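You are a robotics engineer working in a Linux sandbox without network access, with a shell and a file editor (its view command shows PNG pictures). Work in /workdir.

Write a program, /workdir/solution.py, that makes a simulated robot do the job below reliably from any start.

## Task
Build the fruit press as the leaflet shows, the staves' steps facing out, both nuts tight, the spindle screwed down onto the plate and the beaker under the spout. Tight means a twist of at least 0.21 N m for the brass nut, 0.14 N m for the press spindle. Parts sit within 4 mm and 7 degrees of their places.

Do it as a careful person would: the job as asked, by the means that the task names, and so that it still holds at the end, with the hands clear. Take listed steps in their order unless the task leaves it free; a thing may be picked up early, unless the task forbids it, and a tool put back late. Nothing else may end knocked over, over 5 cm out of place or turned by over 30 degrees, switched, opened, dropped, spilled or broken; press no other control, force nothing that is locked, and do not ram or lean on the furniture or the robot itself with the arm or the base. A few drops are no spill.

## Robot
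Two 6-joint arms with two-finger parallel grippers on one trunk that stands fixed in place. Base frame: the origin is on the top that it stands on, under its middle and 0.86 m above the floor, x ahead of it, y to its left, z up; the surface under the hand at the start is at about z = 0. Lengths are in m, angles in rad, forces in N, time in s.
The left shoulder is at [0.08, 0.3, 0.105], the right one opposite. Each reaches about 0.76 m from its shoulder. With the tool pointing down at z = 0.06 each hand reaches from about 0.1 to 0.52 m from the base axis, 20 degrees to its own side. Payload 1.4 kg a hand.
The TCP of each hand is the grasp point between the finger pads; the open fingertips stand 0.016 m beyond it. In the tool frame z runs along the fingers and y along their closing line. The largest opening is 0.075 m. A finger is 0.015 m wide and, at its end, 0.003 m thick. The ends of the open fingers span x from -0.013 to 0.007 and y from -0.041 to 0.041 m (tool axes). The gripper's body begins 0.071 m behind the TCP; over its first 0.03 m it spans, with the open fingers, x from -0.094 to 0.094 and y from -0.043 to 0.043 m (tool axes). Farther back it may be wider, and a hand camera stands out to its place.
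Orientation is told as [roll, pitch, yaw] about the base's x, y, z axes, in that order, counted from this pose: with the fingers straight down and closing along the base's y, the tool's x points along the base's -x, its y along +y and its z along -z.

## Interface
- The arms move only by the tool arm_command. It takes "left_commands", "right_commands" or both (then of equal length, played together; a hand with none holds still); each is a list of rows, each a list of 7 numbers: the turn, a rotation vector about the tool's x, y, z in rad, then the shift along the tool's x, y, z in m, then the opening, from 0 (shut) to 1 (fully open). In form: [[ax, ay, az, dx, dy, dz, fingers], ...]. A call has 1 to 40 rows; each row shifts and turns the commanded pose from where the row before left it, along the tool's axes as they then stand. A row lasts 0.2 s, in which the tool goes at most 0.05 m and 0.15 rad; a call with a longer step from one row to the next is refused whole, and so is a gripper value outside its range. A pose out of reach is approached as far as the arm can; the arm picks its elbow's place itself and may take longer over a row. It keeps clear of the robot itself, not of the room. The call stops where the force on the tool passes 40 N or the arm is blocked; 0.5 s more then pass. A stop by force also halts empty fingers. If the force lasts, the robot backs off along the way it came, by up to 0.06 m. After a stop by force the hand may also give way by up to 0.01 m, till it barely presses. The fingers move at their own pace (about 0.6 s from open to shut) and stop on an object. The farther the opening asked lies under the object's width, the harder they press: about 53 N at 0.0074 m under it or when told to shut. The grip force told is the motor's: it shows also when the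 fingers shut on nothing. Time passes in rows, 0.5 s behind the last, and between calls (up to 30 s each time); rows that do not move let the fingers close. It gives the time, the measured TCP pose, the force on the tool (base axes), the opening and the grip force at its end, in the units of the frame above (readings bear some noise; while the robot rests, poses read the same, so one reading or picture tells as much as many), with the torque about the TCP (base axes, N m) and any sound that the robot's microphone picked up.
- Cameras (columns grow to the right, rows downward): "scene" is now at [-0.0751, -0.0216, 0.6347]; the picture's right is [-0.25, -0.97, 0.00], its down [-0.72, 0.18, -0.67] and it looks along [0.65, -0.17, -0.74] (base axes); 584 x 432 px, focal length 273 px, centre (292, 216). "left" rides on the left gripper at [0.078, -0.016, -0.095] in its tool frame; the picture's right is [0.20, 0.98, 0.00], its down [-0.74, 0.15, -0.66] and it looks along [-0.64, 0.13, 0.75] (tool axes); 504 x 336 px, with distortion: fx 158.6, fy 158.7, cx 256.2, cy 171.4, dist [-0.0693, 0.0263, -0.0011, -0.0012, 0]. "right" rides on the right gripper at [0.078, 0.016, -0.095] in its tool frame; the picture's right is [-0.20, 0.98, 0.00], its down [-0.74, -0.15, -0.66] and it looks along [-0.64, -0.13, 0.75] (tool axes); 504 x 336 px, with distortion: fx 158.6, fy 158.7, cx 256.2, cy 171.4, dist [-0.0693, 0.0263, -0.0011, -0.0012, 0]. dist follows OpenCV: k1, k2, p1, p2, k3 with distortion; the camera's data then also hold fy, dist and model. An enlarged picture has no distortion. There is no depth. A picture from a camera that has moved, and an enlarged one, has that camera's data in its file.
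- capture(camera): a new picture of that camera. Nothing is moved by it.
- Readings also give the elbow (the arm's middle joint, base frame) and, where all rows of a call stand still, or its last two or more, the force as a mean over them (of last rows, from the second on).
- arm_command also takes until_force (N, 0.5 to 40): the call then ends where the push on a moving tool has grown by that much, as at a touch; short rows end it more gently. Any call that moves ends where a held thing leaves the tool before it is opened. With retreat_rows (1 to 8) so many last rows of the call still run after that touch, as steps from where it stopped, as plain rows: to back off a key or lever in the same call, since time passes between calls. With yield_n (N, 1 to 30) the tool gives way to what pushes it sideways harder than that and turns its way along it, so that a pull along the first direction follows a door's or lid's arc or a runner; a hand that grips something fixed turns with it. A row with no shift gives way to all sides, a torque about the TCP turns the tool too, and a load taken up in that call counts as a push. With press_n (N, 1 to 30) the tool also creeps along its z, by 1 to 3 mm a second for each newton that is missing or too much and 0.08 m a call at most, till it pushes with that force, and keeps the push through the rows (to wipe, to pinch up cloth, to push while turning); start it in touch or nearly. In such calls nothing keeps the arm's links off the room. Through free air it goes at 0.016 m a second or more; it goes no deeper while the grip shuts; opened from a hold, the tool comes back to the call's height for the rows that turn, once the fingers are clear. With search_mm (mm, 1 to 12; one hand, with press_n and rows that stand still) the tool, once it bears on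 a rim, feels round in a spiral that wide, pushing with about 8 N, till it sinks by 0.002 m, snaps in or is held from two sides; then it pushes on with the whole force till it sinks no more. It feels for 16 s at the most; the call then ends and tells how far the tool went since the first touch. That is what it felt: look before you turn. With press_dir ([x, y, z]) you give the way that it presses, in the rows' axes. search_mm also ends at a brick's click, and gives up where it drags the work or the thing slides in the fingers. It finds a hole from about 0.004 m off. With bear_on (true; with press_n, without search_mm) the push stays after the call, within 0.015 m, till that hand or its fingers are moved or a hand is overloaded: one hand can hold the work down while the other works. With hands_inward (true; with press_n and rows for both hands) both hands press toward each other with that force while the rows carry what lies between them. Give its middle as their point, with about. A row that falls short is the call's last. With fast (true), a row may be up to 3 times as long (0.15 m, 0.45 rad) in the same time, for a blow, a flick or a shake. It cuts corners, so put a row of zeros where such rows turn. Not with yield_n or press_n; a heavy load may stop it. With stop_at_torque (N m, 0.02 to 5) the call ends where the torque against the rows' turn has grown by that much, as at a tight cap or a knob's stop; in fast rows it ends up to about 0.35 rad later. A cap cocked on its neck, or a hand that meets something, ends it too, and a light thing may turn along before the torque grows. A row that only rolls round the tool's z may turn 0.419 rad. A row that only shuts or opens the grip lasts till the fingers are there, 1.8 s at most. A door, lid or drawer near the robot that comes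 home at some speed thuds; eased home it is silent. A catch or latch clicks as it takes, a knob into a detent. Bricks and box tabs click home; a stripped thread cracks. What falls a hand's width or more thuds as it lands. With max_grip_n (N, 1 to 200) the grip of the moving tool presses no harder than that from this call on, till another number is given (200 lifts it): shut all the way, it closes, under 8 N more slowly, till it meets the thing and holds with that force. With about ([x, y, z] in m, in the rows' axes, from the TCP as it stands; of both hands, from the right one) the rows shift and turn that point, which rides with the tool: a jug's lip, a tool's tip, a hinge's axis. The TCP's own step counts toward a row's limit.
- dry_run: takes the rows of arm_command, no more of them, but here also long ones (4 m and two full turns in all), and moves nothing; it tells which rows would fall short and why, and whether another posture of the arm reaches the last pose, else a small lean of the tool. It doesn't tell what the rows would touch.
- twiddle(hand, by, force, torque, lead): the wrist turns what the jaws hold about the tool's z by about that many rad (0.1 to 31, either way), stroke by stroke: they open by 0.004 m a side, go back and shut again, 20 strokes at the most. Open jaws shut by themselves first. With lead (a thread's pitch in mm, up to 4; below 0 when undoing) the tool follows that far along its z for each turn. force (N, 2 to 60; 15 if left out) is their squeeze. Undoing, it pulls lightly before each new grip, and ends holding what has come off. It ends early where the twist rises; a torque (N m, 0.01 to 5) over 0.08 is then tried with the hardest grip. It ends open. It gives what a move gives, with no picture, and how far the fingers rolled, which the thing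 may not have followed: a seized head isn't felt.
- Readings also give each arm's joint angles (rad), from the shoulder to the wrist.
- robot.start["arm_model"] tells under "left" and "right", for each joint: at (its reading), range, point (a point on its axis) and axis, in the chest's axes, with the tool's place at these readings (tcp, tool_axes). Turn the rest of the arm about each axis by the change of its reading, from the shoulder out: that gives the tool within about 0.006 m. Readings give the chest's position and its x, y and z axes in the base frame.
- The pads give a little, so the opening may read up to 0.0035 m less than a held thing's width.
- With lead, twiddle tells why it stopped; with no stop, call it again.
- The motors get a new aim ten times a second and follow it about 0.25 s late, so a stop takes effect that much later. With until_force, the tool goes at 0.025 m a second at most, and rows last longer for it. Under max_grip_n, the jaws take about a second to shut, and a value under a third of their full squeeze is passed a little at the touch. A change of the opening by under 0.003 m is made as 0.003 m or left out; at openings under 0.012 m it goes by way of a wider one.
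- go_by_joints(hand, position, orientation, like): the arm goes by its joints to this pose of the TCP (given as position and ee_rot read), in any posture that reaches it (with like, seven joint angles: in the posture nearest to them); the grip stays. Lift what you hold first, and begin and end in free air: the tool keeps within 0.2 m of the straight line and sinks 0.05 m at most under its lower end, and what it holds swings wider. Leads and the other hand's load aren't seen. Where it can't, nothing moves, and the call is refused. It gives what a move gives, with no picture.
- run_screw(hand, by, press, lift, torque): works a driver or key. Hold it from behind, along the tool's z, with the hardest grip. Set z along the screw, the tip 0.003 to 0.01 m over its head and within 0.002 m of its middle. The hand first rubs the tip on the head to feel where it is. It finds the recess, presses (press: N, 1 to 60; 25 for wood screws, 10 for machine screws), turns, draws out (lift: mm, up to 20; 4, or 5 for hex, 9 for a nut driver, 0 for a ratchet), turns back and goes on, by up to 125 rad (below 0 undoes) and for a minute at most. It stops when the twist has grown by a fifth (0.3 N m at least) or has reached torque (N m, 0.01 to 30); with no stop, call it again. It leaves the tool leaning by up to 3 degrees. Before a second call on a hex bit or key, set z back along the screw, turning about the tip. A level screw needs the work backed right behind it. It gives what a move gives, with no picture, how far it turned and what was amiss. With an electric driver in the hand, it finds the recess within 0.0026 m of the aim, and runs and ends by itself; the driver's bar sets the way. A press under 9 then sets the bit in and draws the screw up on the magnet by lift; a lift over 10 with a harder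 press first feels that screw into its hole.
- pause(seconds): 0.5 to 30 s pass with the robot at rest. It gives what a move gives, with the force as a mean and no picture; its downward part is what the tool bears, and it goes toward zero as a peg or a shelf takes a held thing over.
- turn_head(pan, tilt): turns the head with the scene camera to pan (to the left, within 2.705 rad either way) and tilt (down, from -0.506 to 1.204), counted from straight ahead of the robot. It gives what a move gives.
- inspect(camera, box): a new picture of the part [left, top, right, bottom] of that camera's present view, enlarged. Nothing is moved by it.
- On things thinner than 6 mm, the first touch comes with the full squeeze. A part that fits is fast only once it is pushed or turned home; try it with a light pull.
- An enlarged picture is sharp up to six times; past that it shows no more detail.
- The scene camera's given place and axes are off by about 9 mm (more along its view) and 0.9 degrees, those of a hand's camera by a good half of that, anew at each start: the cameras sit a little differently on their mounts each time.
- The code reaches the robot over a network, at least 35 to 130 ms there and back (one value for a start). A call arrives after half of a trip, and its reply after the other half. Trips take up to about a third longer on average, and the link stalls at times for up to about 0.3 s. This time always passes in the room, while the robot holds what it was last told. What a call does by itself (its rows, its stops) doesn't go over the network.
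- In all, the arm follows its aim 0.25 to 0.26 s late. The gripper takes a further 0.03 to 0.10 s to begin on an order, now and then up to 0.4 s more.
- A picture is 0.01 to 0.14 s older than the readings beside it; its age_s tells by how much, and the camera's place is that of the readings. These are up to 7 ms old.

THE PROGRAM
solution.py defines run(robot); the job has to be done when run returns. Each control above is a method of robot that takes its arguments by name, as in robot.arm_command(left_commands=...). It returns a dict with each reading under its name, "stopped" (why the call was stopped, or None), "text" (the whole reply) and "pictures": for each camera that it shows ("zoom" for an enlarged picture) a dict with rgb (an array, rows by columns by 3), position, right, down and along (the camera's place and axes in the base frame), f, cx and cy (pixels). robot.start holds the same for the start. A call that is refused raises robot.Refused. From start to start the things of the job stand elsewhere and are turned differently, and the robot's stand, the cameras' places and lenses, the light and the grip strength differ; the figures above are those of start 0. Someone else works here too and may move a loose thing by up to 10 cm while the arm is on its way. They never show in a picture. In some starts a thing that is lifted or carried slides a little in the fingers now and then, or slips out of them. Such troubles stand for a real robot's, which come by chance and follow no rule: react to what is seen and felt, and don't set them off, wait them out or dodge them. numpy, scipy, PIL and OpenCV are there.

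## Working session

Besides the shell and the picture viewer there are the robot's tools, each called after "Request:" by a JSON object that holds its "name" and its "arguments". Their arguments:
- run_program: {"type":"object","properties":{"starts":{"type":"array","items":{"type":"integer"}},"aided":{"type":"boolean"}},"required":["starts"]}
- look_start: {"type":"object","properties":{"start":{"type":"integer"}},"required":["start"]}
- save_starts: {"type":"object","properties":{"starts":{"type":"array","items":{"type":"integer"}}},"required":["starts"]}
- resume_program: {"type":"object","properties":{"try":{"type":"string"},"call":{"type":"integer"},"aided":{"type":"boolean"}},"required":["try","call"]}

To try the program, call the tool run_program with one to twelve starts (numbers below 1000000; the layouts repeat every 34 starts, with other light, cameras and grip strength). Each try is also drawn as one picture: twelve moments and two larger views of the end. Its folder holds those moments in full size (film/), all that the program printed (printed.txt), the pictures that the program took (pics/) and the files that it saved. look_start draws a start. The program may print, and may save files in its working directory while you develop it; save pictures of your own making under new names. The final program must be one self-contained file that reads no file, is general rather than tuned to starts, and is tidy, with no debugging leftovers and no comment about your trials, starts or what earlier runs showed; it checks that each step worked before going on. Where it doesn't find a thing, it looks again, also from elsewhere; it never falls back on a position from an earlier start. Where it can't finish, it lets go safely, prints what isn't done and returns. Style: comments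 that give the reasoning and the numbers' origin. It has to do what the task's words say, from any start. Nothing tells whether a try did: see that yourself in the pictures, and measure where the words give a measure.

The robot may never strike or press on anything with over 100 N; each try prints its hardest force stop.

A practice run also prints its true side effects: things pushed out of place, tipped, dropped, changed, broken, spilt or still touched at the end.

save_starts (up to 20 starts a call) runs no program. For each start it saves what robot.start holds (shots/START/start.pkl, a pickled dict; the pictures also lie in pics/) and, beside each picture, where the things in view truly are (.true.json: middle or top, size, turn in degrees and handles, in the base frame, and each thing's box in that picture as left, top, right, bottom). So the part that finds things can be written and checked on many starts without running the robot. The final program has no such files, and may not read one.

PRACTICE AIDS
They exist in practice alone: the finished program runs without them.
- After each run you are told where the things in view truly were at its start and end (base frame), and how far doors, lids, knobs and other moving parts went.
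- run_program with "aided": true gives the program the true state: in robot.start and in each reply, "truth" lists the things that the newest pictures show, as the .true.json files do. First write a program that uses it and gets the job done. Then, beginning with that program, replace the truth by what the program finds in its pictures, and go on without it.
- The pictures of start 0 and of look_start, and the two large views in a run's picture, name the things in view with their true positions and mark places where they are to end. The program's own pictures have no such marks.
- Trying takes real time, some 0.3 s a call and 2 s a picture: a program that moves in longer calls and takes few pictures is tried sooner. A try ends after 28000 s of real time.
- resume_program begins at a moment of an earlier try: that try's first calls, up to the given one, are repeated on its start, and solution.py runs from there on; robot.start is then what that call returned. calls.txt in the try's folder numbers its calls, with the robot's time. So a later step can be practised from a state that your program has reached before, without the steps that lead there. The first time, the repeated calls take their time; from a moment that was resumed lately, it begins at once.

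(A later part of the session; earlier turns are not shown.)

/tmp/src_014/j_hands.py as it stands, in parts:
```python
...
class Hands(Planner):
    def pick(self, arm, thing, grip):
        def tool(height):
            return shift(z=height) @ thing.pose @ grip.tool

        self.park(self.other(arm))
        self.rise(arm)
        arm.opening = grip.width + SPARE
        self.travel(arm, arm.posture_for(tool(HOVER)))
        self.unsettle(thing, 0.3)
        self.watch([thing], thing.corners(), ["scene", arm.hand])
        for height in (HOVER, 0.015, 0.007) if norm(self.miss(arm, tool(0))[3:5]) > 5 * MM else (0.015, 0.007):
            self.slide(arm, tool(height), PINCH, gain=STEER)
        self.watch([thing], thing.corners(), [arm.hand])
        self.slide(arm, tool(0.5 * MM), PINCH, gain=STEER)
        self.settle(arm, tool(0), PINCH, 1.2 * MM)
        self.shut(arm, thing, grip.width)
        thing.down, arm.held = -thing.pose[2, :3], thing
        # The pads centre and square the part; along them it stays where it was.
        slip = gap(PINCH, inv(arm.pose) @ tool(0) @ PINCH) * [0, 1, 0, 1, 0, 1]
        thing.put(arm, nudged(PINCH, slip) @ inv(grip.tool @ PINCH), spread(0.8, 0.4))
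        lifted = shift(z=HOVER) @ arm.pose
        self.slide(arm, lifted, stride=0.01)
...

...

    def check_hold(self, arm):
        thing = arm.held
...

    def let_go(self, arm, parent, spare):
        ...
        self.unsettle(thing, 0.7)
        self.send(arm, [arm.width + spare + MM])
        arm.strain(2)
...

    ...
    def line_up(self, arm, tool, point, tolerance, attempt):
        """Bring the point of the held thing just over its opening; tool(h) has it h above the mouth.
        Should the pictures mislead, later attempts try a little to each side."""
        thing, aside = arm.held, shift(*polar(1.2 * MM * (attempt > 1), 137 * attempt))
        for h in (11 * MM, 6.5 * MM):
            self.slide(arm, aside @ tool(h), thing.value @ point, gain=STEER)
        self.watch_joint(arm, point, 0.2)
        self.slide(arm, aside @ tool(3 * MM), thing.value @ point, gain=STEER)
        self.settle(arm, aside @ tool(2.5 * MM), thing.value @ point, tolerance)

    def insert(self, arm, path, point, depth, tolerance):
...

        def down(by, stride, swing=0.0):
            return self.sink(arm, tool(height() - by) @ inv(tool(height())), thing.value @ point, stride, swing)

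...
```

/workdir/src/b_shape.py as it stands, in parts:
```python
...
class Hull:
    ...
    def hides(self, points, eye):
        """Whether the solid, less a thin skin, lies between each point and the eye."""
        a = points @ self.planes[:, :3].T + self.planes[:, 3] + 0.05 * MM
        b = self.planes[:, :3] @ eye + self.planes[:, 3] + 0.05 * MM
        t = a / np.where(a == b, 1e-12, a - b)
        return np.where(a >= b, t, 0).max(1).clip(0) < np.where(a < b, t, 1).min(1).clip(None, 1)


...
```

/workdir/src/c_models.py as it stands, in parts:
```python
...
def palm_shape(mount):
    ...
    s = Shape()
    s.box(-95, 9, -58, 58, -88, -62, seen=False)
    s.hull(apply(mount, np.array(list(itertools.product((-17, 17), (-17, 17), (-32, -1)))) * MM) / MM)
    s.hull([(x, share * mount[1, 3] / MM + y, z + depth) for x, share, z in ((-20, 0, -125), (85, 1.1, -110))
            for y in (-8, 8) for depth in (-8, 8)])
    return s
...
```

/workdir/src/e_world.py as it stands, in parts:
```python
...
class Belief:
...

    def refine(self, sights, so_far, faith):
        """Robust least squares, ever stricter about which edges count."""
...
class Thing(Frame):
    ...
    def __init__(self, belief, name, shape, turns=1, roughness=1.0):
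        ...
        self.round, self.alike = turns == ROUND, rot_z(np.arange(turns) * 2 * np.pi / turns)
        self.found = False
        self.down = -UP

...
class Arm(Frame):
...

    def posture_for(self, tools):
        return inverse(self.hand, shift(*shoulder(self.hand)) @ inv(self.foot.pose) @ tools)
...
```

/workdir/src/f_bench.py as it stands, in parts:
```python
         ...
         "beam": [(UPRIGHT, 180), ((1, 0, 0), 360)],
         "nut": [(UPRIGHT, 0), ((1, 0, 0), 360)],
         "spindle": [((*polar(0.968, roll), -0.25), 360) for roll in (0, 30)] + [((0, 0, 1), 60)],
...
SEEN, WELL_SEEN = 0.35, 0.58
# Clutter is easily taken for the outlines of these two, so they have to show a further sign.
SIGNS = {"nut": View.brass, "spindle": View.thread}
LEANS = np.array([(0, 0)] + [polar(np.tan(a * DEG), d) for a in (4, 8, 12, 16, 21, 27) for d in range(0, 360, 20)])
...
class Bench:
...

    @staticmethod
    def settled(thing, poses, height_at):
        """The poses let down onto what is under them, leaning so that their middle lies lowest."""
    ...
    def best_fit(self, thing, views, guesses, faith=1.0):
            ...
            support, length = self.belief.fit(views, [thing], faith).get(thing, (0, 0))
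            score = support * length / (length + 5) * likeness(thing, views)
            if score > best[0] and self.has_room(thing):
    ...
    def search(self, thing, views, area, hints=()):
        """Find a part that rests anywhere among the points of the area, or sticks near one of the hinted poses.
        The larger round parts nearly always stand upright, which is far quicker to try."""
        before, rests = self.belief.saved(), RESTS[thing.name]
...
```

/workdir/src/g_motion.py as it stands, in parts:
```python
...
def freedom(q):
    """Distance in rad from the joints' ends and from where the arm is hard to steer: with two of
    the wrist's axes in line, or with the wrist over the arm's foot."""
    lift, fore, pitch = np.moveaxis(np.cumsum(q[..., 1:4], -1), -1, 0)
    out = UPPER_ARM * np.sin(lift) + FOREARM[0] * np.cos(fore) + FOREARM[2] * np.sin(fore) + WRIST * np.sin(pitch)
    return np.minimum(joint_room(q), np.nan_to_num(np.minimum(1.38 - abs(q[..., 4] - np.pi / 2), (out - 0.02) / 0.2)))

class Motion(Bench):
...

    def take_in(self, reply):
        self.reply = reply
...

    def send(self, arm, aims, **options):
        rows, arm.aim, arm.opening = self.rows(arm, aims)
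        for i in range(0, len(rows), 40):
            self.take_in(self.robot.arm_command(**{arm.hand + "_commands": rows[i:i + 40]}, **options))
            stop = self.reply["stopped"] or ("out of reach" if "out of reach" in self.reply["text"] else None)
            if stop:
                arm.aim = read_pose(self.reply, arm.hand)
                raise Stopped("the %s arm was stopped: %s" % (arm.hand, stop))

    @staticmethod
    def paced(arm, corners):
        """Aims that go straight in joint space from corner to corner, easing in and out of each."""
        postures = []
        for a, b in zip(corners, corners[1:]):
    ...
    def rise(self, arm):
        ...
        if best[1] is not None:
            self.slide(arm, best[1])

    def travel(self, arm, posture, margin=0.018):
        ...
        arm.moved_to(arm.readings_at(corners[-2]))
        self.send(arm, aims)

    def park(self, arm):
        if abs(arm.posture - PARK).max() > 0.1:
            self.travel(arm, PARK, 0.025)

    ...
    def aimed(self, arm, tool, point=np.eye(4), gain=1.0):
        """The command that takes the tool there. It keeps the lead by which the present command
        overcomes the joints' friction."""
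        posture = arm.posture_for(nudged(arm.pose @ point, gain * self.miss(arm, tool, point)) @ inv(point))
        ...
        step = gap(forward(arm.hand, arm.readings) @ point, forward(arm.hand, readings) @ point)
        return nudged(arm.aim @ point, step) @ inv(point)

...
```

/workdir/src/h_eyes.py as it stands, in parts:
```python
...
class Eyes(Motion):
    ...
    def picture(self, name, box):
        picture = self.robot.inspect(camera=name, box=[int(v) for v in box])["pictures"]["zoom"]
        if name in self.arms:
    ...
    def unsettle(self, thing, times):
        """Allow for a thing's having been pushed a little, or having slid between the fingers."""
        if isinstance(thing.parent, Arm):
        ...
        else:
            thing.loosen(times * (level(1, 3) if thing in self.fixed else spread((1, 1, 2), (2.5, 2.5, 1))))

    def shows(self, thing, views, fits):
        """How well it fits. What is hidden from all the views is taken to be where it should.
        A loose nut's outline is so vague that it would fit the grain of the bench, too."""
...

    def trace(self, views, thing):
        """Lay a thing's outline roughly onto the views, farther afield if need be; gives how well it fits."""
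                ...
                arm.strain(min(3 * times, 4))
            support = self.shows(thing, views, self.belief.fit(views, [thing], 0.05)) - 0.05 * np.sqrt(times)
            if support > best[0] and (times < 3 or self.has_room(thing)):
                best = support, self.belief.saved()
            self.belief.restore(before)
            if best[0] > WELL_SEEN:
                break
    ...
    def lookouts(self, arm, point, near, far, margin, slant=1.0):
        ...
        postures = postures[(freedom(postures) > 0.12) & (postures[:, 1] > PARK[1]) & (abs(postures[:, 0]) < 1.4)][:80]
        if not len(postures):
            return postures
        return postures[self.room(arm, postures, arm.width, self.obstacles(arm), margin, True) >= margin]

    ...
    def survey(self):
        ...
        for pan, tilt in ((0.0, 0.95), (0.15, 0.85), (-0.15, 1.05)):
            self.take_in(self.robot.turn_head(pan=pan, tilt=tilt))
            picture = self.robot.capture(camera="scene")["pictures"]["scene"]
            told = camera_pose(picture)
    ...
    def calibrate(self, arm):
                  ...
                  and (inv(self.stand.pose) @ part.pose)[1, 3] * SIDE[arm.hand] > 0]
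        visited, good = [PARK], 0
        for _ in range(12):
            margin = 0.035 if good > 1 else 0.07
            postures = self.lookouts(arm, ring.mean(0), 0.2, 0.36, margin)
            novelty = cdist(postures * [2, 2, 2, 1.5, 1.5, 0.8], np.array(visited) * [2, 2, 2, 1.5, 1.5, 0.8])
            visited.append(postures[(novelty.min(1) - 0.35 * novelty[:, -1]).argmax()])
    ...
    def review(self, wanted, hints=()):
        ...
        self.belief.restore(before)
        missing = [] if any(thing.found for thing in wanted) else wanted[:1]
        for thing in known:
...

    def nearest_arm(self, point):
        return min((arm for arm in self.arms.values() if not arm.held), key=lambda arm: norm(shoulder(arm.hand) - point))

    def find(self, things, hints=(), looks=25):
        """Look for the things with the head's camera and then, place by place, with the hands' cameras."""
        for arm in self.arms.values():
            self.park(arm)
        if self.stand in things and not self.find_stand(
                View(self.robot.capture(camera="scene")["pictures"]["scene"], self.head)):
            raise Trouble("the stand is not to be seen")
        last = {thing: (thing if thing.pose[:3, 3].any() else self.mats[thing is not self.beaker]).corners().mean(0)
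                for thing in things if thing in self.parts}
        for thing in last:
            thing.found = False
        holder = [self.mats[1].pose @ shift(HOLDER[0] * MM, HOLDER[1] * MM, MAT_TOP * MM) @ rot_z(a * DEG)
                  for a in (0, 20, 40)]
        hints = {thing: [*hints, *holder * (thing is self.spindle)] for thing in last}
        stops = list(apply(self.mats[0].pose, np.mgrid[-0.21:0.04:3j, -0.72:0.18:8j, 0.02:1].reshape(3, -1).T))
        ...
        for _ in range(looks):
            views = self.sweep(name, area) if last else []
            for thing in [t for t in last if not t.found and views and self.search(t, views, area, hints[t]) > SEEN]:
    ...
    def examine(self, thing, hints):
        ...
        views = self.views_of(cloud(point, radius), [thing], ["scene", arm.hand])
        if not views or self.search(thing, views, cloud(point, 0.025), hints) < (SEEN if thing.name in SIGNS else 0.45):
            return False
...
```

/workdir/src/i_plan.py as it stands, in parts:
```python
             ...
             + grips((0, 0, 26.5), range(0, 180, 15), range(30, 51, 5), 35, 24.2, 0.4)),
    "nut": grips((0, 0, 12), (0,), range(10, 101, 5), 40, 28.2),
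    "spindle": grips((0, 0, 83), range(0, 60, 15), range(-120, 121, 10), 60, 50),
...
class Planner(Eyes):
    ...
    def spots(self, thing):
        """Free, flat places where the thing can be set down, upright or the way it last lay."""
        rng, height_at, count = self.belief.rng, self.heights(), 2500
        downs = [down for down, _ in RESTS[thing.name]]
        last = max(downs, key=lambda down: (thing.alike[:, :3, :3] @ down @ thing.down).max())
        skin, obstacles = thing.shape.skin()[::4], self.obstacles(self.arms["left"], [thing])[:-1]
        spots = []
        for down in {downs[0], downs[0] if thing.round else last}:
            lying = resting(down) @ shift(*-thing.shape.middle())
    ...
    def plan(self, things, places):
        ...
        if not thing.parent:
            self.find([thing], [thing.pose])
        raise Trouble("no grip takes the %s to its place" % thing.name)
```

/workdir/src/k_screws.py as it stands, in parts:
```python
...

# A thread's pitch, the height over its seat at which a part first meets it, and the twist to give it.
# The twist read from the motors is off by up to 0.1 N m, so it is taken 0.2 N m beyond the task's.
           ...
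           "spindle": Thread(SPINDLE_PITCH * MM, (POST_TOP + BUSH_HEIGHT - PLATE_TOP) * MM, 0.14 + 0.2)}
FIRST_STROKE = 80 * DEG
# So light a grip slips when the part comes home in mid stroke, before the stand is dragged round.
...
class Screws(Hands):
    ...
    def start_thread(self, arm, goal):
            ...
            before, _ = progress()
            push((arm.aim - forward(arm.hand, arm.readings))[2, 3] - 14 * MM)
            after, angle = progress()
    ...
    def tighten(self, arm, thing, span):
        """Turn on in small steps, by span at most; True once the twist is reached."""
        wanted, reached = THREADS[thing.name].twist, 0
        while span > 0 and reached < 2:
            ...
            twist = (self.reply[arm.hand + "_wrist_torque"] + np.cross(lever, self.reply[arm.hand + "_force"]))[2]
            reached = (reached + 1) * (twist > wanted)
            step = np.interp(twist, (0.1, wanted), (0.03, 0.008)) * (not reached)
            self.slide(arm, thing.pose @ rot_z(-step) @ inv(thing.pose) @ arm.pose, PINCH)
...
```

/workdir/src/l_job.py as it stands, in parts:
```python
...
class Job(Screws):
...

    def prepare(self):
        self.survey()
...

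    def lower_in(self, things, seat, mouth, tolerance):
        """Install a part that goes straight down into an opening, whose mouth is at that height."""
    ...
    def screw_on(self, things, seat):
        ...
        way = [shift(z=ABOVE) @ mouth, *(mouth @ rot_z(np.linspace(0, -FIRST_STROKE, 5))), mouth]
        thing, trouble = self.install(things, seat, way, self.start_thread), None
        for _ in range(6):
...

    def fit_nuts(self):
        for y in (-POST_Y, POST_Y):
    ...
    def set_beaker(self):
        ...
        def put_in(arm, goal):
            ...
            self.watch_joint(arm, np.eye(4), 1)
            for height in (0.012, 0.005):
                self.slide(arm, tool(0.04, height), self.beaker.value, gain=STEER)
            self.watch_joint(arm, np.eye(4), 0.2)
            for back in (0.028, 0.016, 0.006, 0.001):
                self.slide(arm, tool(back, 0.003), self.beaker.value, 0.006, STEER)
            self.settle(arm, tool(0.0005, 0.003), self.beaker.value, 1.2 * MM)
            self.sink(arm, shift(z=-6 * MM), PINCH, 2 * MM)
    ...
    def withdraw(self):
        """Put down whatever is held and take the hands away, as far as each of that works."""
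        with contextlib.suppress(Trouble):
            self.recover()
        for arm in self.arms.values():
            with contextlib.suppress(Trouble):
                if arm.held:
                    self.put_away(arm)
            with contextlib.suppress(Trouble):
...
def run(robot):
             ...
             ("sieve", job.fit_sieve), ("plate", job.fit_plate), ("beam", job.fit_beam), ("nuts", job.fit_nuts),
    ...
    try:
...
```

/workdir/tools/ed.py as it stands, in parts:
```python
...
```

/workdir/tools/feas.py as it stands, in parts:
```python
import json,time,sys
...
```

```bash
cd /workdir && sed -n '1,125p' src/d_view.py; grep -n "class Trouble" -A8 src/a_kin.py; cat tools/build.py exp/full.py
```

```text
# ---------------------------------------------------------------- pictures

def camera_pose(picture):
    u, _, v = np.linalg.svd(np.array([picture["right"], picture["down"], picture["along"]]).T)
    return pose(u @ v, picture["position"])


def sample(image, uv):
    return cv2.remap(image, uv.astype(np.float32), None, cv2.INTER_LINEAR, borderMode=cv2.BORDER_REPLICATE)


class View:
    """A picture without distortion, and the edges in it."""

    def __init__(self, picture, camera):
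        self.camera = camera
        self.rgb = np.asarray(picture["rgb"], np.uint8)
        self.f = float(picture["f"])
        self.centre = float(picture["cx"]) - 0.5, float(picture["cy"]) - 0.5
        self.size = np.array(self.rgb.shape[1::-1])
        self.maps = {}

    def smooth(self):
        return cv2.GaussianBlur(np.float32(self.rgb), (0, 0), 0.6)

    def pixels(self, points):
        """Pixels of points given in the camera's axes."""
        scale = self.f / np.maximum(points[..., 2], 0.01)
        return np.stack([points[..., k] * scale + self.centre[k] for k in (0, 1)], -1)

    def holds(self, points, border=4):
        uv = self.pixels(points)
        return (points[..., 2] > 0.02) & ((uv > border) & (uv < self.size - 1 - border)).all(-1)

    def crossings(self, uv, normal, reach, ripple):
        """Offsets and strengths (0 to 1) of the edges that cross each point's normal."""
        steps = np.arange(-reach - 1, reach + 1.01, 0.5)
        line = uv[:, None] + steps[:, None] * normal[:, None]
        # Three samples, each a third of a ripple from the next, average it out.
        along = normal[:, None, ::-1] * [1, -1] * np.maximum(ripple / 3, 1.5)[:, None, None]
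        left, middle, right = (sample(self.smooth, line + k * along) for k in (-1, 0, 1))
        profile = (left + middle + right) / 3
        slope = norm(profile[:, 2:] - profile[:, :-2], axis=2)
        a, b, c = slope[:, :-2], slope[:, 1:-1], slope[:, 2:]
        # An edge counts only where it runs roughly the model's way.
        lengthwise = norm(right - left, axis=2)[:, 2:-2] / 3 * (ripple[:, None] == 0)
        peak = (b > a) & (b >= c) & (lengthwise < 0.5 * b + 1.5)
        offset = steps[2:-2] + 0.25 * (a - c) / np.minimum(a - 2 * b + c, -1e-6) * peak
        contrast = b / (profile[:, 2:-2].mean(2) + 40)
        strength = np.clip((contrast - 0.02) / 0.08, 0, 1) * peak
        # The cameras' sharpening leaves a faint echo beside each strong edge.
        return offset, strength * (b > 0.45 * cv2.dilate(b, np.ones((1, 13), np.uint8)))

    def agreement(self, level):
        """For twelve directions: how clearly such an edge lies near, in the picture halved level times."""
        if level not in self.maps:
            small = np.float32(self.rgb)
            for _ in range(level):
                small = cv2.pyrDown(small)
            soft = cv2.GaussianBlur(small, (0, 0), 0.5 if level else 0.8)
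            gx, gy = (cv2.Scharr(soft, cv2.CV_32F, *d) / 32 for d in ((1, 0), (0, 1)))
            xx, xy, yy = (gx * gx).sum(2), (gx * gy).sum(2), (gy * gy).sum(2)
            slope, block = np.sqrt(xx + yy), np.ones((3, 3), np.uint8)
            ridge = (slope / (cv2.dilate(slope, block) + 1e-6)) ** 2
            strength = np.clip((slope / (soft.mean(2) + 40) - 0.015) / 0.08, 0, 1) * ridge
            angle = np.arctan2(2 * xy, xx - yy)
            maps = [strength * np.exp(5 * (np.cos(angle - np.float32(k * np.pi / 6)) - 1)) for k in range(12)]
            maps = np.array([cv2.GaussianBlur(cv2.dilate(m, block), (0, 0), 0.9) for m in maps])
            # Clutter has edges of all directions, and should not count for any.
            self.maps[level] = np.rint(127 * (maps - maps.mean(0))).astype(np.int8)
        return self.maps[level]

    def round_about(self, image, middles, radius):
        """Twelve samples of the image on a circle round each of the middles."""
        across = unit(np.cross(middles, [0, 1, 0]))[:, None]
        x, y = polar(radius, np.arange(12)[:, None] * 30)
        return sample(image, self.pixels(middles[:, None] + x * across + y * np.cross(unit(middles)[:, None], across)))

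    def brass(self, poses):
        """From 0 to 1, how clearly a patch of brass as large as a nut lies at each pose. Wood and mats
        fill most of any picture, and both lack the brass's excess of green over the mean of red and blue."""
        if "brass" not in self.maps:
            r, g, b = np.moveaxis(np.log(cv2.GaussianBlur(np.float32(self.rgb), (0, 0), 1.2) + 8), 2, 0)
            excess = 2 * g - r - b
            self.maps["brass"] = np.clip((excess - np.median(excess) - 0.1) / 0.3, 0, 1) * (r > g - 0.15)
        inner, outer = (self.round_about(self.maps["brass"], poses[:, :3] @ (0, 0, 8 * MM, 1), radius).mean(1)
                        for radius in (8 * MM, 21 * MM))
        return np.clip(2 * inner - 3 * outer, 0, 1)

    def thread(self, poses):
        """From 0 to 1, how clearly stripes of the spindle's pitch run along its shaft at each pose, with
        a dark knob at their end. Two lines are read, since the pixels of a straight edge can stripe one."""
        if "grey" not in self.maps:
            self.maps["grey"] = np.log(self.rgb.mean(2, np.float32) + 15)
        grey = self.maps["grey"]
        knob = poses[:, :3] @ np.array([(*polar(17 * MM, 45 * k), (76, 88)[k % 2] * MM, 1) for k in range(8)]).T
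        ground = np.sort(self.round_about(grey, knob.mean(2), 36 * MM))[:, 8:9]
        score = ((ground - sample(grey, self.pixels(knob.swapaxes(1, 2)))) / 0.25 - 0.4).clip(0, 1).mean(1)
        dark = score.copy()
        for aside in (-1.6 * MM, 1.6 * MM):
            some = np.flatnonzero(score >= min(0.3, score.max()))
            tips, axes = poses[some, None, :3, 3], poses[some, None, :3, 2]
            line = tips + axes * np.arange(8, 62, SPINDLE_PITCH / 6)[:, None] * MM + aside * unit(np.cross(tips, axes))
            slopes = np.tanh(np.diff(sample(grey, self.pixels(line.astype(np.float32)))) / 0.1)
            echo = (slopes[:, 6:] * slopes[:, :-6]).mean(1) - slopes.mean(1) ** 2
            score[some] = np.minimum(score[some], dark[some] * (2 * echo / (slopes.var(1) + 0.1)).clip(0))
        return score

    def match(self, points, along, slack):
        """Agreement with edge points that run along these ways and may be off by slack pixels; 0 outside.
        For speed, x, y and z come first in both arrays."""
        level = int(np.clip(np.rint(np.log2(slack / 2)), 0, 4))
        maps, flat = self.agreement(level), points[:2] / np.maximum(points[2], 0.01)
        du, dv = along[:2] - flat * along[2]
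        k = (np.arctan2(dv, du) * (12 / np.pi) + 18.5).astype(np.int32) % 12
        u, v = (np.rint((flat[i] * self.f + self.centre[i]) / 2 ** level).astype(np.int32) for i in (0, 1))
        _, rows, columns = maps.shape
        inside = (u >= 0) & (u < columns) & (v >= 0) & (v < rows)
        return maps.take((k * rows + v) * columns + u, mode="clip") * inside


class Outline:
    """The edge points of one shape that a view should show, in the camera's axes."""

19:class Trouble(Exception):
20-    """A step could not be done; the message says which and why."""
21-
22-
23-class Stopped(Trouble):
24-    """The robot ended a move early."""
25-
26-
27-# ---------------------------------------------------------------- poses
"""build.py main.py [LIMIT] [resume state file]: dev build with logging + watchdog; 'final' as main gives the clean file."""
import sys,glob
src=''.join(open(f).read() for f in sorted(glob.glob('/workdir/src/[a-z]_*.py')))
if sys.argv[1]=='final': out=src.rstrip()+'\n'
else:
    head="import os\nfor _k in ('OMP_NUM_THREADS','OPENBLAS_NUM_THREADS'): os.environ[_k]='1'\n"
    conf="\nLIMIT,STALL,RESUME,OVERLAYS,KEEP_LOOKS=%s,240,%r,True,True\n"%(sys.argv[2],sys.argv[3] if sys.argv[3:] else None)
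    out=head+src+conf+open('/workdir/tools/dev.py').read()+open(sys.argv[1]).read()+open('/workdir/tools/watchdog.py').read()
compile(out,'s','exec');open('/workdir/solution.py','w').write(out)

def which(robot):
    import glob
    for f in glob.glob('/workdir/shots/*/start.pkl'):
        if np.allclose(_pk.load(open(f, 'rb'))['pictures']['scene']['position'], robot.start['pictures']['scene']['position']): return int(f.split('/')[-2])
for _n in 'fit_staves fit_hoop fit_nuts fit_spindle'.split():
    @wrap(Job, _n)
    def _(old, self):
        try: old(self)
        except Trouble as e: print('FAIL', e); self.withdraw()
_full = run
def run(robot):
    _full(robot); j = _J[0]; mark('end')
    if which(robot) in (3, 12, 14):
        for t in j.tight[::2]:
            THREADS[t.name] = THREADS[t.name]._replace(twist={3: .8, 12: 1.2, 14: 1.6}[which(robot)])
            try: j.screw_down(t, j.seats[t])
            except Trouble as e: print(e)
```

```bash
cd /workdir && python - <<'E'
exec(open('tools/ed.py').read())
sub('c_models','-58, 58, -88, -62','-52, 52, -88, -62')
sub('c_models','(-17, 17), (-17, 17), (-32, -1)','(-14, 14), (-14, 14), (-27, -1)')
sub('c_models','for y in (-8, 8) for depth in (-8, 8)','for y in (-7, 7) for depth in (-7, 7)')
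sub('b_shape','''"""Whether the solid, less a thin skin, lies between each point and the eye."""
        a = points @ self.planes''','''"""Whether the solid, less a thin skin, lies between each point and an eye that is outside it."""
        a = points @ self.planes''')
sub('b_shape','return np.where(a >= b, t, 0).max(1).clip(0) < np.where(a < b, t, 1).min(1).clip(None, 1)','return (np.where(a >= b, t, 0).max(1).clip(0) < np.where(a < b, t, 1).min(1).clip(None, 1)) & (b.max() > 0)')

# ---- motion
sub('g_motion','''the wrist's axes in line, or with the wrist over the arm's foot."""''','''the wrist's axes in line, with the wrist over the arm's foot, or with the elbow nearly straight."""''')
sub('g_motion','''    return np.minimum(joint_room(q), np.nan_to_num(np.minimum(1.38 - abs(q[..., 4] - np.pi / 2), (out - 0.02) / 0.2)))''',
'''    steering = np.min([1.38 - abs(q[..., 4] - np.pi / 2), (out - 0.02) / 0.2, q[..., 2] - 0.5], axis=0)
    return np.minimum(joint_room(q), np.nan_to_num(steering))''')
cut('g_motion','    def send(self','    @staticmethod\n    def paced','''    def send(self, arm, aims, **options):
        """Where a call is stopped or falls short, the robot goes on from the measured pose."""
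        rows, aim, arm.opening = self.rows(arm, aims)
        while rows:
            self.take_in(self.ask("arm_command", **{arm.hand + "_commands": rows[:40]}, **options))
            stop, rows = self.reply["stopped"], rows[40:]
            if stop or "out of reach" in self.reply["text"]:
                arm.aim = aim = read_pose(self.reply, arm.hand)
                if stop or rows:
                    raise Stopped("the %s arm was stopped: %s" % (arm.hand, stop or "out of reach"))
        arm.aim = aim

''')
sub('g_motion','''    def take_in(self, reply):''','''    def ask(self, control, **arguments):
        try:
            return getattr(self.robot, control)(**arguments)
        except self.robot.Refused as refusal:
            raise Trouble("the robot refused a call: %s" % refusal)

    def take_in(self, reply):''')
sub('g_motion','''            self.slide(arm, best[1])
''','''            self.lift(arm, best[1])

    def lift(self, arm, tool):
        """Slide up to a pose. Friction swallows up to 2 cm of a command that last went down."""
        self.slide(arm, shift(z=max(-arm.lead()[5], 0)) @ tool, stride=0.012)
        if self.miss(arm, tool)[5] > 12 * MM:
            self.slide(arm, tool, gain=0.4)
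''')
sub('g_motion','''        self.send(arm, aims)

    def park''','''        self.send(arm, aims)
        if norm(self.miss(arm, arm.frames_at(posture)[6])[3:]) > 0.035:
            raise Trouble("the %s arm did not get there" % arm.hand)

    def park''')
sub('g_motion','''overcomes the joints' friction."""''','''overcomes the joints' friction, but no more than that can need, lest a push build up."""''')
sub('g_motion','return nudged(arm.aim @ point, step) @ inv(point)','return nudged(arm.eased(20 * MM) @ point, step) @ inv(point)')
sub('e_world','''    def posture_for(self''','''    def lead(self):
        """The nudge by which the command is ahead of the tool's reading."""
        return gap(forward(self.hand, self.readings), self.aim)

    def eased(self, limit):
        """The command with its lead cut to this length; a turn counts by the 0.2 m from wrist to tool."""
        lead = self.lead()
        return nudged(forward(self.hand, self.readings), lead * limit / max(limit, norm(lead[3:]), 0.2 * norm(lead[:3])))

    def posture_for(self''')
sub('e_world','''        self.found = False
        self.down''','''        self.found = self.fell = False
        self.down''')
sub('e_world','''    def refine(self''','''    def weakest(self, views, thing):
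        """The least of the supports by which the edges fix the thing along its three axes. A long part
        fits any pair of parallel lines, but only where it truly lies do its ends have edges too."""
        found, length = np.full(3, 0.5), np.ones(3)
        for outline, _, _ in self.sights(views, [thing]):
            outline.measure(int(8 * outline.blur() + 1))
            shares = outline.weight[:, None] * (unit(outline.jacobian(outline.pose)[:, 3:]) @ outline.pose[:3, :3]) ** 2
            found += outline.misses(outline.pose, outline.blur())[1] @ shares
            length += shares.sum(0)
        return (found / length).min()

    def refine(self''')
sub('d_view','''    def thread(self''','''    def wood(self, poses):
        """From 0 to 1, how much of a stave at each pose is redder than blue, unlike the mats and the ring."""
        line = poses[:, None, :3, 3] + poses[:, None, :3, 2] * np.linspace(4, 58, 6)[:, None] * MM
        colours = sample(self.smooth, self.pixels(line))
        return (colours[..., 0] > 1.1 * colours[..., 2]).mean(1) ** 2

    def thread(self''')
sub('f_bench','''# Clutter is easily taken for the outlines of these two, so they have to show a further sign.
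SIGNS = {"nut": View.brass, "spindle": View.thread}''','''# Clutter is easily taken for the outlines of these, so they have to show a further sign.
SIGNS = {"nut": View.brass, "spindle": View.thread, "stave": View.wood}''')
sub('f_bench','"nut": [(UPRIGHT, 0), ((1, 0, 0), 360)],','"nut": [(UPRIGHT, 0), ((1, 0, 0), 360), ((0, 0, 1), 0)],')
sub('f_bench','''            score = support * length''','''            if thing in self.staves:
                support = min(support, 1.2 * self.belief.weakest(views, thing))
            score = support * length''')
cut('f_bench','        The larger round parts nearly','            self.belief.restore(before)\n            thing.found = False','''        Most parts nearly always stand upright, which is far quicker to try. A nut's two sides are
        so alike that it is only thought to lie upside down after a fall."""
        before, rests = self.belief.saved(), RESTS[thing.name][:2 if thing in self.nuts and not thing.fell else None]
        hinted = [(T, spread((3, 3, 8), (2, 2, 5))) for T in hints]
        for some in [rests[:1]] * (thing not in (*self.nuts, self.spindle) and not thing.fell) + [rests]:
''')

# ---- eyes
sub('h_eyes','self.robot.inspect(camera=name, box','self.ask("inspect", camera=name, box')
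sub('h_eyes','''(2.5, 2.5, 1))))
''','''(2.5, 2.5, 1))))
        if thing is self.spindle and not thing.parent:
            thing.loosen(times * spread((0, 0, 6), 0), thing.pose[:3, :3])
''')
sub('h_eyes','having been pushed a little, or','having been pushed or rolled a little, or')
cut('h_eyes','    def shows(self','    def trace(','''    def shows(self, thing, views, fits, trust=0.5):
        """How well it fits; the less of it is in view, the more that is taken on trust.
        A loose nut's outline is so vague that it would fit the grain of the bench, too."""
        support, length = fits.get(thing, (0, 0))
        if length and thing in self.nuts and not thing.parent:
            support *= likeness(thing, views)
        return (support * length + trust * 20) / (length + 20)

''')
sub('h_eyes','''            support = self.shows(thing, views, self.belief.fit(views, [thing], 0.05)) - 0.05 * np.sqrt(times)''',
'''            support = self.shows(thing, views, self.belief.fit(views, [thing], 0.05), 0.5 - times / 6) - 0.035 * np.sqrt(times)''')
cut('h_eyes','        missing = [] if any(thing.found','    def nearest_arm','''        missing = self.lost + wanted[:not any(thing.found for thing in wanted)]
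        for thing in known:
            if thing not in missing and self.shows(thing, views, fits) < SEEN:
                closer = self.views_of(cloud(thing.corners().mean(0), thing.shape.radius()), [thing], ["scene"])
                missing += self.confirm(closer, [thing])
        if missing:
            self.find(list(dict.fromkeys(missing)), hints)
        self.lost = []
        if not any(thing.found for thing in wanted):
            raise Trouble("the %s is nowhere to be seen" % wanted[0].name)

''')
cut('h_eyes','    def find(self','        holder = [','''    def find(self, things, hints=(), looks=25):
        """Look for the things where they last were, then with the head's camera and then, place by
        place, with the hands' cameras. What is part of the press moves with the stand."""
        for arm in self.arms.values():
            self.park(arm)
        if self.stand in things and self.confirm(self.views_of(self.stand.corners(), self.belief.frames), [self.stand]):
            if not self.find_stand(View(self.ask("capture", camera="scene")["pictures"]["scene"], self.head)):
                raise Trouble("the stand is not to be seen")
            self.watch([self.stand], self.stand.corners())
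        last = {thing: (thing if thing.pose[:3, 3].any() else self.mats[thing is not self.beaker]).corners().mean(0)
                for thing in things if thing in self.parts and thing not in self.seats}
        for thing in last:
            thing.found = thing.found and self.examine(thing, [thing.pose])
''')
sub('h_eyes','(SEEN if thing.name in SIGNS else 0.45)','(SEEN if thing.roughness > 1 else 0.45)')
sub('h_eyes','self.robot.turn_head(pan=pan','self.ask("turn_head", pan=pan')
sub('h_eyes','picture = self.robot.capture(camera="scene")','picture = self.ask("capture", camera="scene")')
sub('h_eyes','''            novelty = cdist''','''            if not len(postures):
                continue
            novelty = cdist''')

# ---- plan
sub('i_plan','''"nut": grips((0, 0, 12), (0,), range(10, 101, 5), 40, 28.2),''','''"nut": (grips((0, 0, 12), (0,), range(10, 101, 5), 40, 28.2)
            + grips((0, 0, 4), (0,), [*range(-150, -40, 15), 120, 135, 150], 0, 28.2)),''')
cut('i_plan','        """Free, flat places where','        skin, obstacles','''        """Free, flat places where the thing can be set down, upright or the way it last lay.
        A nut that lay upside down is righted by way of its side."""
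        rng, height_at, count = self.belief.rng, self.heights(), 2500
        downs = [down for down, _ in RESTS[thing.name]]
        lay = thing.down if isinstance(thing.parent, Arm) else -thing.pose[2, :3]
        last = np.argmax([(thing.alike[:, :3, :3] @ down @ lay).max() for down in downs])
''')
sub('i_plan','for down in {downs[0], downs[0] if thing.round else last}:','for down in downs[:last + 1] if thing.round else {downs[0], downs[last]}:')
sub('i_plan','self.find([thing], [thing.pose])','self.lost.append(thing)')

# ---- hands
sub('j_hands','    def pick(self, arm, thing, grip):','    def grasp(self, arm, thing, grip):')
cut('j_hands','        lifted = shift(z=HOVER)','    def check_hold','''
    def pick(self, arm, thing, grip):
        self.grasp(arm, thing, grip)
        lifted = shift(z=HOVER) @ arm.pose
        self.lift(arm, lifted)
        if self.miss(arm, lifted)[5] > HOVER - 5 * MM:
            self.let_go(arm, None, SPARE)
            raise Trouble("the %s does not come up" % thing.name)
        self.check_hold(arm)

    def shut(self, arm, thing, width, force=200):
        """A light grip may halt early, at the first finger's touch."""
        self.send(arm, [0.0], max_grip_n=force)
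        if not -6 * MM < arm.width - width < (3.5 if force > 50 else 9) * MM or arm.width < 0.8 * MM:
            self.lost.append(thing)
            raise Trouble("the fingers missed the %s" % thing.name)

''')
sub('j_hands','self.send(arm, [arm.width + spare + MM])','self.send(arm, [arm.eased(8 * MM), arm.width + spare + MM])')
sub('j_hands','polar(1.2 * MM * (attempt > 1), 137 * attempt)','polar((0.6 + 0.3 * attempt) * MM * (attempt > 1), 137 * attempt)')
sub('j_hands','''        for h in (11 * MM, 6.5 * MM):
            self.slide(arm, aside @ tool(h), thing.value @ point, gain=STEER)
''','''        for h in (11 * MM, 6.5 * MM):
            self.slide(arm, aside @ tool(h), thing.value @ point, gain=STEER)
        if attempt % 3 == 1:
            self.attend(self.other(arm), (thing.pose @ point)[:3, 3], 0.18, other=arm.camera)
''')
sub('j_hands','Should the pictures mislead, later attempts try a little to each side.','Later attempts bring the other hand\'s camera close and, should the pictures mislead, try to each side.')
s=open('src/j_hands.py').read(); s=s[:s.index('        def down(by, stride')]+'''        def left():
            # Once the fingers are down, pushing on would only lever the part's far side up.
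            return min(depth + height(), -self.miss(arm, tool(-depth), PINCH)[5])

        def astray():
            return self.miss(arm, tool(height()), thing.value @ point)[3:5]

        def down(by, stride, swing=0.0):
            back = shift(*0.6 * astray() * (height() < caught))
            return self.sink(arm, back @ tool(height() - by) @ inv(tool(height())), thing.value @ point, stride, swing)

        caught, attempt, jams = -min(3 * MM, 0.6 * depth), 0, 0
        for _ in range(10):
            if height() > caught:
                self.line_up(arm, tool, point, tolerance, attempt)
                down(height() + min(depth, 6 * MM), 2 * MM)
                attempt += 1
            if height() > caught:
                down(min(depth + height() + MM, 8 * MM), 4 * MM, 6 * MM)
            behind = 0.0
            for _ in range(7):
                if height() > caught or left() < 0.5 * MM:
                    break
                behind = down(min(left() + 3 * MM, 0.016), 4 * MM, 5 * MM * (behind > 4.5 * MM))
            arm.strain(3)
            self.unsettle(self.stand, 0.15)
            self.watch_joint(arm, point, 0.6)
            jams += height() < caught
            if height() < caught and (left() < 1.8 * MM or jams > 2):
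                # The staves give way sideways, so what is between or round them has to be centred.
                for _ in range(3):
                    if norm(astray()) > tolerance + 0.5 * MM:
                        self.slide(arm, shift(*astray(), MM) @ arm.pose)
                return
        raise Trouble("the %s does not go in" % thing.name)


'''
open('src/j_hands.py','w').write(s)

# ---- screws
cut('k_screws',"# A thread's pitch",'FIRST_STROKE','''# A thread's pitch, and the height over its seat at which a part first meets it.
Thread = collections.namedtuple("Thread", "pitch length")
THREADS = {"nut": Thread(NUT_PITCH * MM, (STUD_TOP - POST_TOP - BEAM_HEIGHT) * MM),
           "spindle": Thread(SPINDLE_PITCH * MM, (POST_TOP + BUSH_HEIGHT - PLATE_TOP) * MM)}
# In N m. The task asks for 0.21 and 0.14; friction in the joints can add 0.3 to what the motors tell.
TWIST = 0.55
''')
sub('k_screws','wanted, reached = THREADS[thing.name].twist, 0','reached = 0')
sub('k_screws','(twist > wanted)','(twist > TWIST)'); sub('k_screws','(0.1, wanted), (0.03, 0.008)','(0.2, TWIST), (0.03, 0.01)')
sub('k_screws','push((arm.aim - forward(arm.hand, arm.readings))[2, 3] - 14 * MM)','push(arm.lead()[5] - 14 * MM)')

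# ---- job
cut('l_job','    def prepare(self','    def lower_in','''    def persist(self, step, *arguments):
        """Take a step, and after a mishap take it again."""
        for _ in range(5):
            try:
                return step(*arguments)
            except Trouble:
                with contextlib.suppress(Trouble):
                    self.recover()
        return step(*arguments)

    def recover(self):
        """After a mishap: see what has become of a load, and free the fingers that carry nothing."""
        for arm in self.arms.values():
            if arm.held and arm.width < 0.8 * MM:
                self.lost.append(arm.held)
                arm.held.hand_to(None)
                arm.held.found, arm.held.fell, arm.held = False, True, None
            if not arm.held and arm.opening < max(arm.width - 3 * MM, MM):
                self.send(arm, [arm.eased(8 * MM), arm.width + SPARE])
            self.rise(arm)
            if arm.held in self.lost:
                self.lost = [thing for thing in self.lost if thing is not arm.held]
                if not self.regain(arm):
                    self.put_away(arm)
        if self.stand in self.lost:
            self.review([self.stand])

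    def put_away(self, arm):
        """Set a load down on any free spot, by feel."""
        if arm.held:
            move = self.best_move(arm.held, self.holds(arm.held), self.spots(arm.held))
            if not move.score:
                raise Trouble("there is no room to set the %s down" % arm.held.name)
            self.set_down(arm, move.place, False)

    def prepare(self):
        self.persist(self.survey)
        for arm in self.arms.values():
            self.persist(self.calibrate, arm)
        self.persist(self.find, [self.sieve, self.plate, self.beaker, self.spindle, *self.nuts], (), 7)

    def offset(self, thing, seat):
        """The shift of its middle from its seat, and its turn. A screwed part may face any way."""
        T, middle = inv(self.stand.pose @ seat) @ thing.pose, thing.shape.middle()
        if thing.round or thing.name in THREADS:
            return apply(T, middle) - middle, lean_of(T)
        return apply(T, middle) - middle, norm(turn_of((T @ thing.alike)[:, :3, :3]), axis=1).min()

    def sits(self, thing, seat):
        """Whether it is safely within the 4 mm and 7 degrees that the task allows. Until it is tight,
        a screwed part may be anywhere along its thread."""
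        off, turned = self.offset(thing, seat)
        if thing.name in THREADS and thing not in self.tight:
            off = 0.6 * (off - UP * np.clip(off[2], 0, THREADS[thing.name].length - 6 * MM))
        return thing.found and norm(off) < 3.3 * MM and turned < 6 * DEG

    def entered(self, thing, seat, way):
        """Whether it is past the mouth of its opening, if not yet home."""
        (off, turned), start = self.offset(thing, seat), way[0][:3, 3]
        return (thing.found and norm(off) < norm(start) - ABOVE - MM and norm(np.cross(off, unit(start))) < 7 * MM
                and turned < 15 * DEG)

    @staticmethod
    @contextlib.contextmanager
    def attempt(arm, tool):
        """What fails from this pose of the tool is next tried from another."""
        try:
            yield
        except Trouble:
            arm.barred = np.r_[arm.barred, [np.nan_to_num(arm.posture_for(tool))]]
            raise

    def install(self, things, seat, way, put_in):
        """Bring one of the things to its seat, which is given in the stand's axes. The way lists
        poses in the seat's axes that must be within reach; put_in goes on from the first."""
        things = [thing for thing in things if thing not in self.seats]
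        for arm in self.arms.values():
            arm.barred = arm.barred[:1]
        for _ in range(8):
            self.persist(self.advance, things, seat, way, put_in)
            for thing in things:
                if self.sits(thing, seat):
                    thing.hand_to(self.stand)
                    self.seats[thing] = seat
                    return thing
        raise Trouble("the %s does not come to sit in its place" % things[0].name)

    def advance(self, things, seat, way, put_in):
        """Move one of the things once: to its seat if that can be done, else to a better spot."""
        def places():
            return self.stand.pose @ seat @ np.array(way)[None]

        held = [thing for thing in things if isinstance(thing.parent, Arm)]
        if not held:
            self.review(things, [self.stand.pose @ seat])
            for thing in things:
                if self.sits(thing, seat):
                    return
                if self.entered(thing, seat, way):
                    return self.finish(*self.take_again(thing, seat), seat, way, put_in)
            thing, move = self.plan([thing for thing in things if thing.found], places())
            with self.attempt(move.arm, shift(z=HOVER) @ thing.pose @ move.grip.tool):
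                self.pick(move.arm, thing, move.grip)
            held = [thing]
        thing, move = self.plan(held, places())
        self.park(self.other(move.arm))
        with self.attempt(move.arm, move.place[0] @ move.grip.tool):
            if not move.home:
                return self.set_down(move.arm, move.place)
            self.travel(move.arm, move.arm.posture_for(move.place[0] @ move.grip.tool))
            self.finish(move.arm, seat @ inv(places()[0, -1]) @ move.place[-1], seat, way, put_in)

    def take_again(self, thing, seat):
        """Grip a part that hangs in its opening by its highest side; gives the arm and the part's goal."""
        goal = min(seat @ thing.alike, key=lambda T: norm(gap(self.stand.pose @ T, thing.pose)))
        raised = (thing.pose - self.stand.pose @ goal)[2]
        options = [(grip.liking * max(raised @ (grip.tool @ PINCH)[:, 3], MM) ** 2, arm, grip)
                   for arm, table in self.holds(thing).items() for grip in table]
        if not options:
            raise Trouble("the %s is stuck where no hand can grip it" % thing.name)
        _, arm, grip = max(options, key=lambda option: option[0])
        self.grasp(arm, thing, grip)
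        return arm, goal

    def finish(self, arm, goal, seat, way, put_in):
        """A part that is half way in is let go whatever happens: carried off, it would drag the stand along."""
        thing = arm.held
        try:
            put_in(arm, goal)
        except Trouble:
            if arm.width < 0.8 * MM or not self.entered(thing, seat, way):
                raise
        self.let_go(arm, self.stand, RELEASE)
        self.watch([self.stand, thing], thing.corners())

''')
cut('l_job','        thing, trouble = self.install(things, seat, way, self.start','    def fit_nuts','''        thing = self.install(things, seat, way, self.start_thread)
        self.persist(self.screw_down, thing, seat)
        self.tight.append(thing)

''')
sub('k_screws','''                look()
                return
''','''                look()
                if height() > 2.5 * MM:
                    raise Trouble("the %s binds before it is home" % thing.name)
                return
''')
sub('l_job','''            for height in (0.012, 0.005):
                self.slide(arm, tool(0.04, height), self.beaker.value, gain=STEER)
            self.watch_joint(arm, np.eye(4), 0.2)
            for back in (0.028, 0.016, 0.006, 0.001):
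                self.slide(arm, tool(back, 0.003), self.beaker.value, 0.006, STEER)
''','''            start = self.offset(self.beaker, BEAKER_SEAT)[0]
            if start[0] < -0.02:
                for height in (0.012, 0.005):
                    self.slide(arm, tool(0.04, height), self.beaker.value, gain=STEER)
                self.watch_joint(arm, np.eye(4), 0.2)
            for back in np.minimum((0.028, 0.016, 0.006, 0.001), abs(start[0])):
                self.slide(arm, tool(back, 0.003), self.beaker.value, 0.006, STEER)
''')
sub('l_job','''            with contextlib.suppress(Trouble):
                if arm.held:
                    self.put_away(arm)
            with contextlib.suppress(Trouble):
''','''            with contextlib.suppress(Trouble):
                self.persist(self.put_away, arm)
            with contextlib.suppress(Trouble):
                if arm.held:
                    self.let_go(arm, None, SPARE)
''')
sub('l_job','("last look", job.check)','("last look", lambda: job.persist(job.check))')
sub('h_eyes','''        visited, good = [PARK], 0
''','''        visited, good = [PARK], 0
        self.park(self.other(arm))
''')
# dev: resume skips
sub('tools/dev.py','''    self.goal = seat; t0''','''    for t in things:
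        if t in self.seats and np.allclose(self.seats[t], seat, atol=0.005): return t
    self.goal = seat; t0''')
open('tools/dev.py','a').write('''@wrap(Screws, 'screw_down')
def _(old, self, t, seat):
    if t not in self.tight: old(self, t, seat)
_count(Job, 'take_again', 'A')
''')
E
grep -n "Refused" tools/mock.py tools/watchdog.py; cat tools/watchdog.py; cat tools/t15.py | head -20
```

```text
tools/mock.py:9:    class Refused(Exception): pass
tools/watchdog.py:10:        if n in('start','Refused'): return a


# ---- practice only: ends a try that stalls or overruns
import threading as _th, ctypes as _ct, time as _tm, traceback as _tb, os as _os
class Overdue(BaseException): pass
class _Robot:
    def __init__(s,r): s._r=r;s.calls=0;s.beat=_tm.time();s.last=None
    def __getattr__(s,n):
        a=getattr(s._r,n)
        if n in('start','Refused'): return a
        def f(**k):
            s.beat=_tm.time()+200
            try: r=a(**k)
            finally: s.beat=_tm.time()
            s.calls+=1;s.last=r
            return r
        return f
_run=run
def run(robot):
    R=_Robot(robot);t0=_tm.time();me=_th.get_ident();done=_th.Event()
    def dog():
        n=0
        while not done.wait(2):
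            if _tm.time()-t0>LIMIT or _tm.time()-R.beat>STALL:
                n+=1
                if n%8==1: _ct.pythonapi.PyThreadState_SetAsyncExc(_ct.c_ulong(me),_ct.py_object(Overdue))
                if n>60: _os._exit(1)
    _th.Thread(target=dog,daemon=True).start()
    try: _run(R)
    except Overdue: print('WATCHDOG',round(_tm.time()-t0),'')
    except Exception: open('crash.txt','w').write(_tb.format_exc());print('CRASH',_tb.format_exc()[-100:])
    finally: done.set()
from t14 import *
for k in KS:
    j=setup(k);o=''
    for i,s in enumerate(j.staves): s.put(j.stand,slot_pose(i),spread(0,0))
    for t,seat,way in ((j.hoop,HOOP_SEAT,[shift(z=.036)]),(j.sieve,SIEVE_SEAT,[shift(z=.082)]),(j.plate,PLATE_SEAT,[shift(z=.037)]),(j.beam,BEAM_SEAT,[shift(z=.046)]),(j.beaker,BEAKER_SEAT,[shift(-0.04, 0, 0.025), shift(-0.04)])):
        try: _,m=j.plan([t],j.stand.pose@seat@np.array([way+[np.eye(4)]]));o+=' | %s %s %.2f %s w%d t%d'%(t.name[:3],m.arm.hand[0],m.score,'' if m.home else 'RELAY',m.grip.width*1e3,round(np.arccos(-m.grip.tool[2,2])/DEG))
        except Trouble as e: o+=' | '+str(e)
        t.put(j.stand,seat,spread(0,0))
    print(k,o)
```

```bash
cd /workdir && for c in 1193 1399 1620; do grep -E "^$c .*lead" runs/014_start14/log.txt | sed 's/.*lead//' | cut -c1-100; done; for c in 984 1231 1563; do grep -E "^$c .*lead" runs/014_start1/log.txt | sed 's/.*lead//' | cut -c1-100; done;  for c in 1140 1532; do grep -E "^$c .*lead" runs/014_start12/log.txt | sed 's/.*lead//' | cut -c1-100; done
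python - <<'E'
exec(open('tools/ed.py').read())
sub('h_eyes','if last else []','if not all(thing.found for thing in last) else []')
sub('l_job','''            off = 0.6 * (off - UP * np.clip(off[2], 0, THREADS[thing.name].length - 6 * MM))
''','''            return self.entered(thing, seat, [shift(z=THREADS[thing.name].length + ABOVE)])
''')
sub('l_job','''        thing = self.install(things, seat, way, self.start_thread)
        self.persist(self.screw_down, thing, seat)
        self.tight.append(thing)
''','''        for last_try in (False, True):
            thing = self.install(things, seat, way, self.start_thread)
            try:
                self.persist(self.screw_down, thing, seat)
                return self.tight.append(thing)
            except Trouble:
                if last_try:
                    raise
                del self.seats[thing]
''')
sub('k_screws','''        self.park(self.other(arm))
        self.rise(arm)
''','''        upright = seat @ shift(z=height()) @ rot_z(yaw_of(thing.value))
        thing.put(self.stand, upright, spread((0.4, 0.4, 5), (0.4, 0.4, 0.7)))
        self.park(self.other(arm))
        self.rise(arm)
''')
E
cat > /tmp/t.py <<'E'
exec(open('/workdir/tools/off.py').read())
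import os
d='/workdir/runs/014_start12'; j=job(d); set_state(j,pickle.load(open(d+'/trouble_1210.pkl','rb')))
n=[n for n in j.nuts if not n.parent][0]
mouth = shift(z=THREADS['nut'].length);way = [shift(z=ABOVE) @ mouth, *(mouth @ rot_z(np.linspace(0, -FIRST_STROKE, 5))), mouth]
P=j.stand.pose@shift(0,POST_Y*MM,.2092)@np.array(way)[None]
for T in (n.pose, shift(.25,-.2,.026)@rot_x(np.pi)):
    n.value=T
    for i in range(4):
        t0=time.time();_,m=j.plan([n],P); print(m.arm.hand,round(m.score,2),m.home,m.place[-1][:3,3]*1e3,m.place[-1][:3,2],round(np.arccos(-m.grip.tool[2,2])/DEG),round(time.time()-t0))
        if m.home: break
        n.value=m.place[-1]
d='/workdir/runs/014_start2'; j=job(d)
c=[l.split()[0] for l in open(d+'/log.txt') if 'no clear way' in l][0]; print(c)
os.system('python tools/near.py 014 2 right '+c)
set_state(j,pickle.load(open(d+'/trouble_%s.pkl'%c,'rb'))); a=j.arms['right']; print(a.held and a.held.name,a.width,a.opening)
E
python /tmp/t.py
```

```text
 [ 0.3  0.2 -3.9  0.8 -2.2 -0.9] F [0.7, -2.6, 2.5] M [0.04, 0.04, 0.51] w 26.7 57.7  stops so far: 
 [ 0.1  0.4 -2.3 -1.2 -0.1 -0.1] F [-0.1, -2.9, 2.4] M [0.05, -0.12, 0.44] w 26.9 57.5  stops so far
 [ 0.4  0.2 -2.9 -0.3  0.4 -1. ] F [-1.3, -3.1, 1.8] M [0.32, 0.06, 0.77] w 46.7 57.9  stops so far:
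 [-0.1  0.5 -2.4  1.  -2.1 -0.2] F [-2.7, -2.8, 3.5] M [0.28, -0.13, 0.5] w 27.2 57.8  
 [ 0.3 -0.1 -2.5  0.   0.3  0.7] F [-0.7, -3.0, 1.5] M [0.03, -0.04, 0.4] w 26.9 46.8  
 [-0.4  0.6 -2.7  2.  -0.5 -0.8] F [1.5, -1.3, 1.8] M [-0.01, -0.08, 0.34] w 46.2 57.8  
 [-1.  -0.5 -2.2  2.   0.1 -0.1] F [1.9, -0.5, 2.2] M [0.04, -0.06, 0.28] w 28.7 58.5  
 [-0.1 -0.6 -2.3  1.4 -1.2  0.8] F [0.1, -2.7, 1.0] M [0.1, 0.03, 0.46] w 45.6 52.3  
right 0.13 False [ 265.7 -167.6   26.1] [0.7 0.7 0. ] 90 3
left 0.67 True [393.2 222.4 219. ] [-0.  0.  1.] 60 0Traceback (most recent call last):
  File "/tmp/t.py", line 10, in <module>
    t0=time.time();_,m=j.plan([n],P); print(m.arm.hand,round(m.score,2),m.home,m.place[-1][:3,3]*1e3,m.place[-1][:3,2],round(np.arccos(-m.grip.tool[2,2])/DEG),round(time.time()-t0))
                       ~~~~~~^^^^^^^
  File "/workdir/src/i_plan.py", line 140, in plan
    raise Trouble("no grip takes the %s to its place" % thing.name)
Trouble: no grip takes the nut to its place
```

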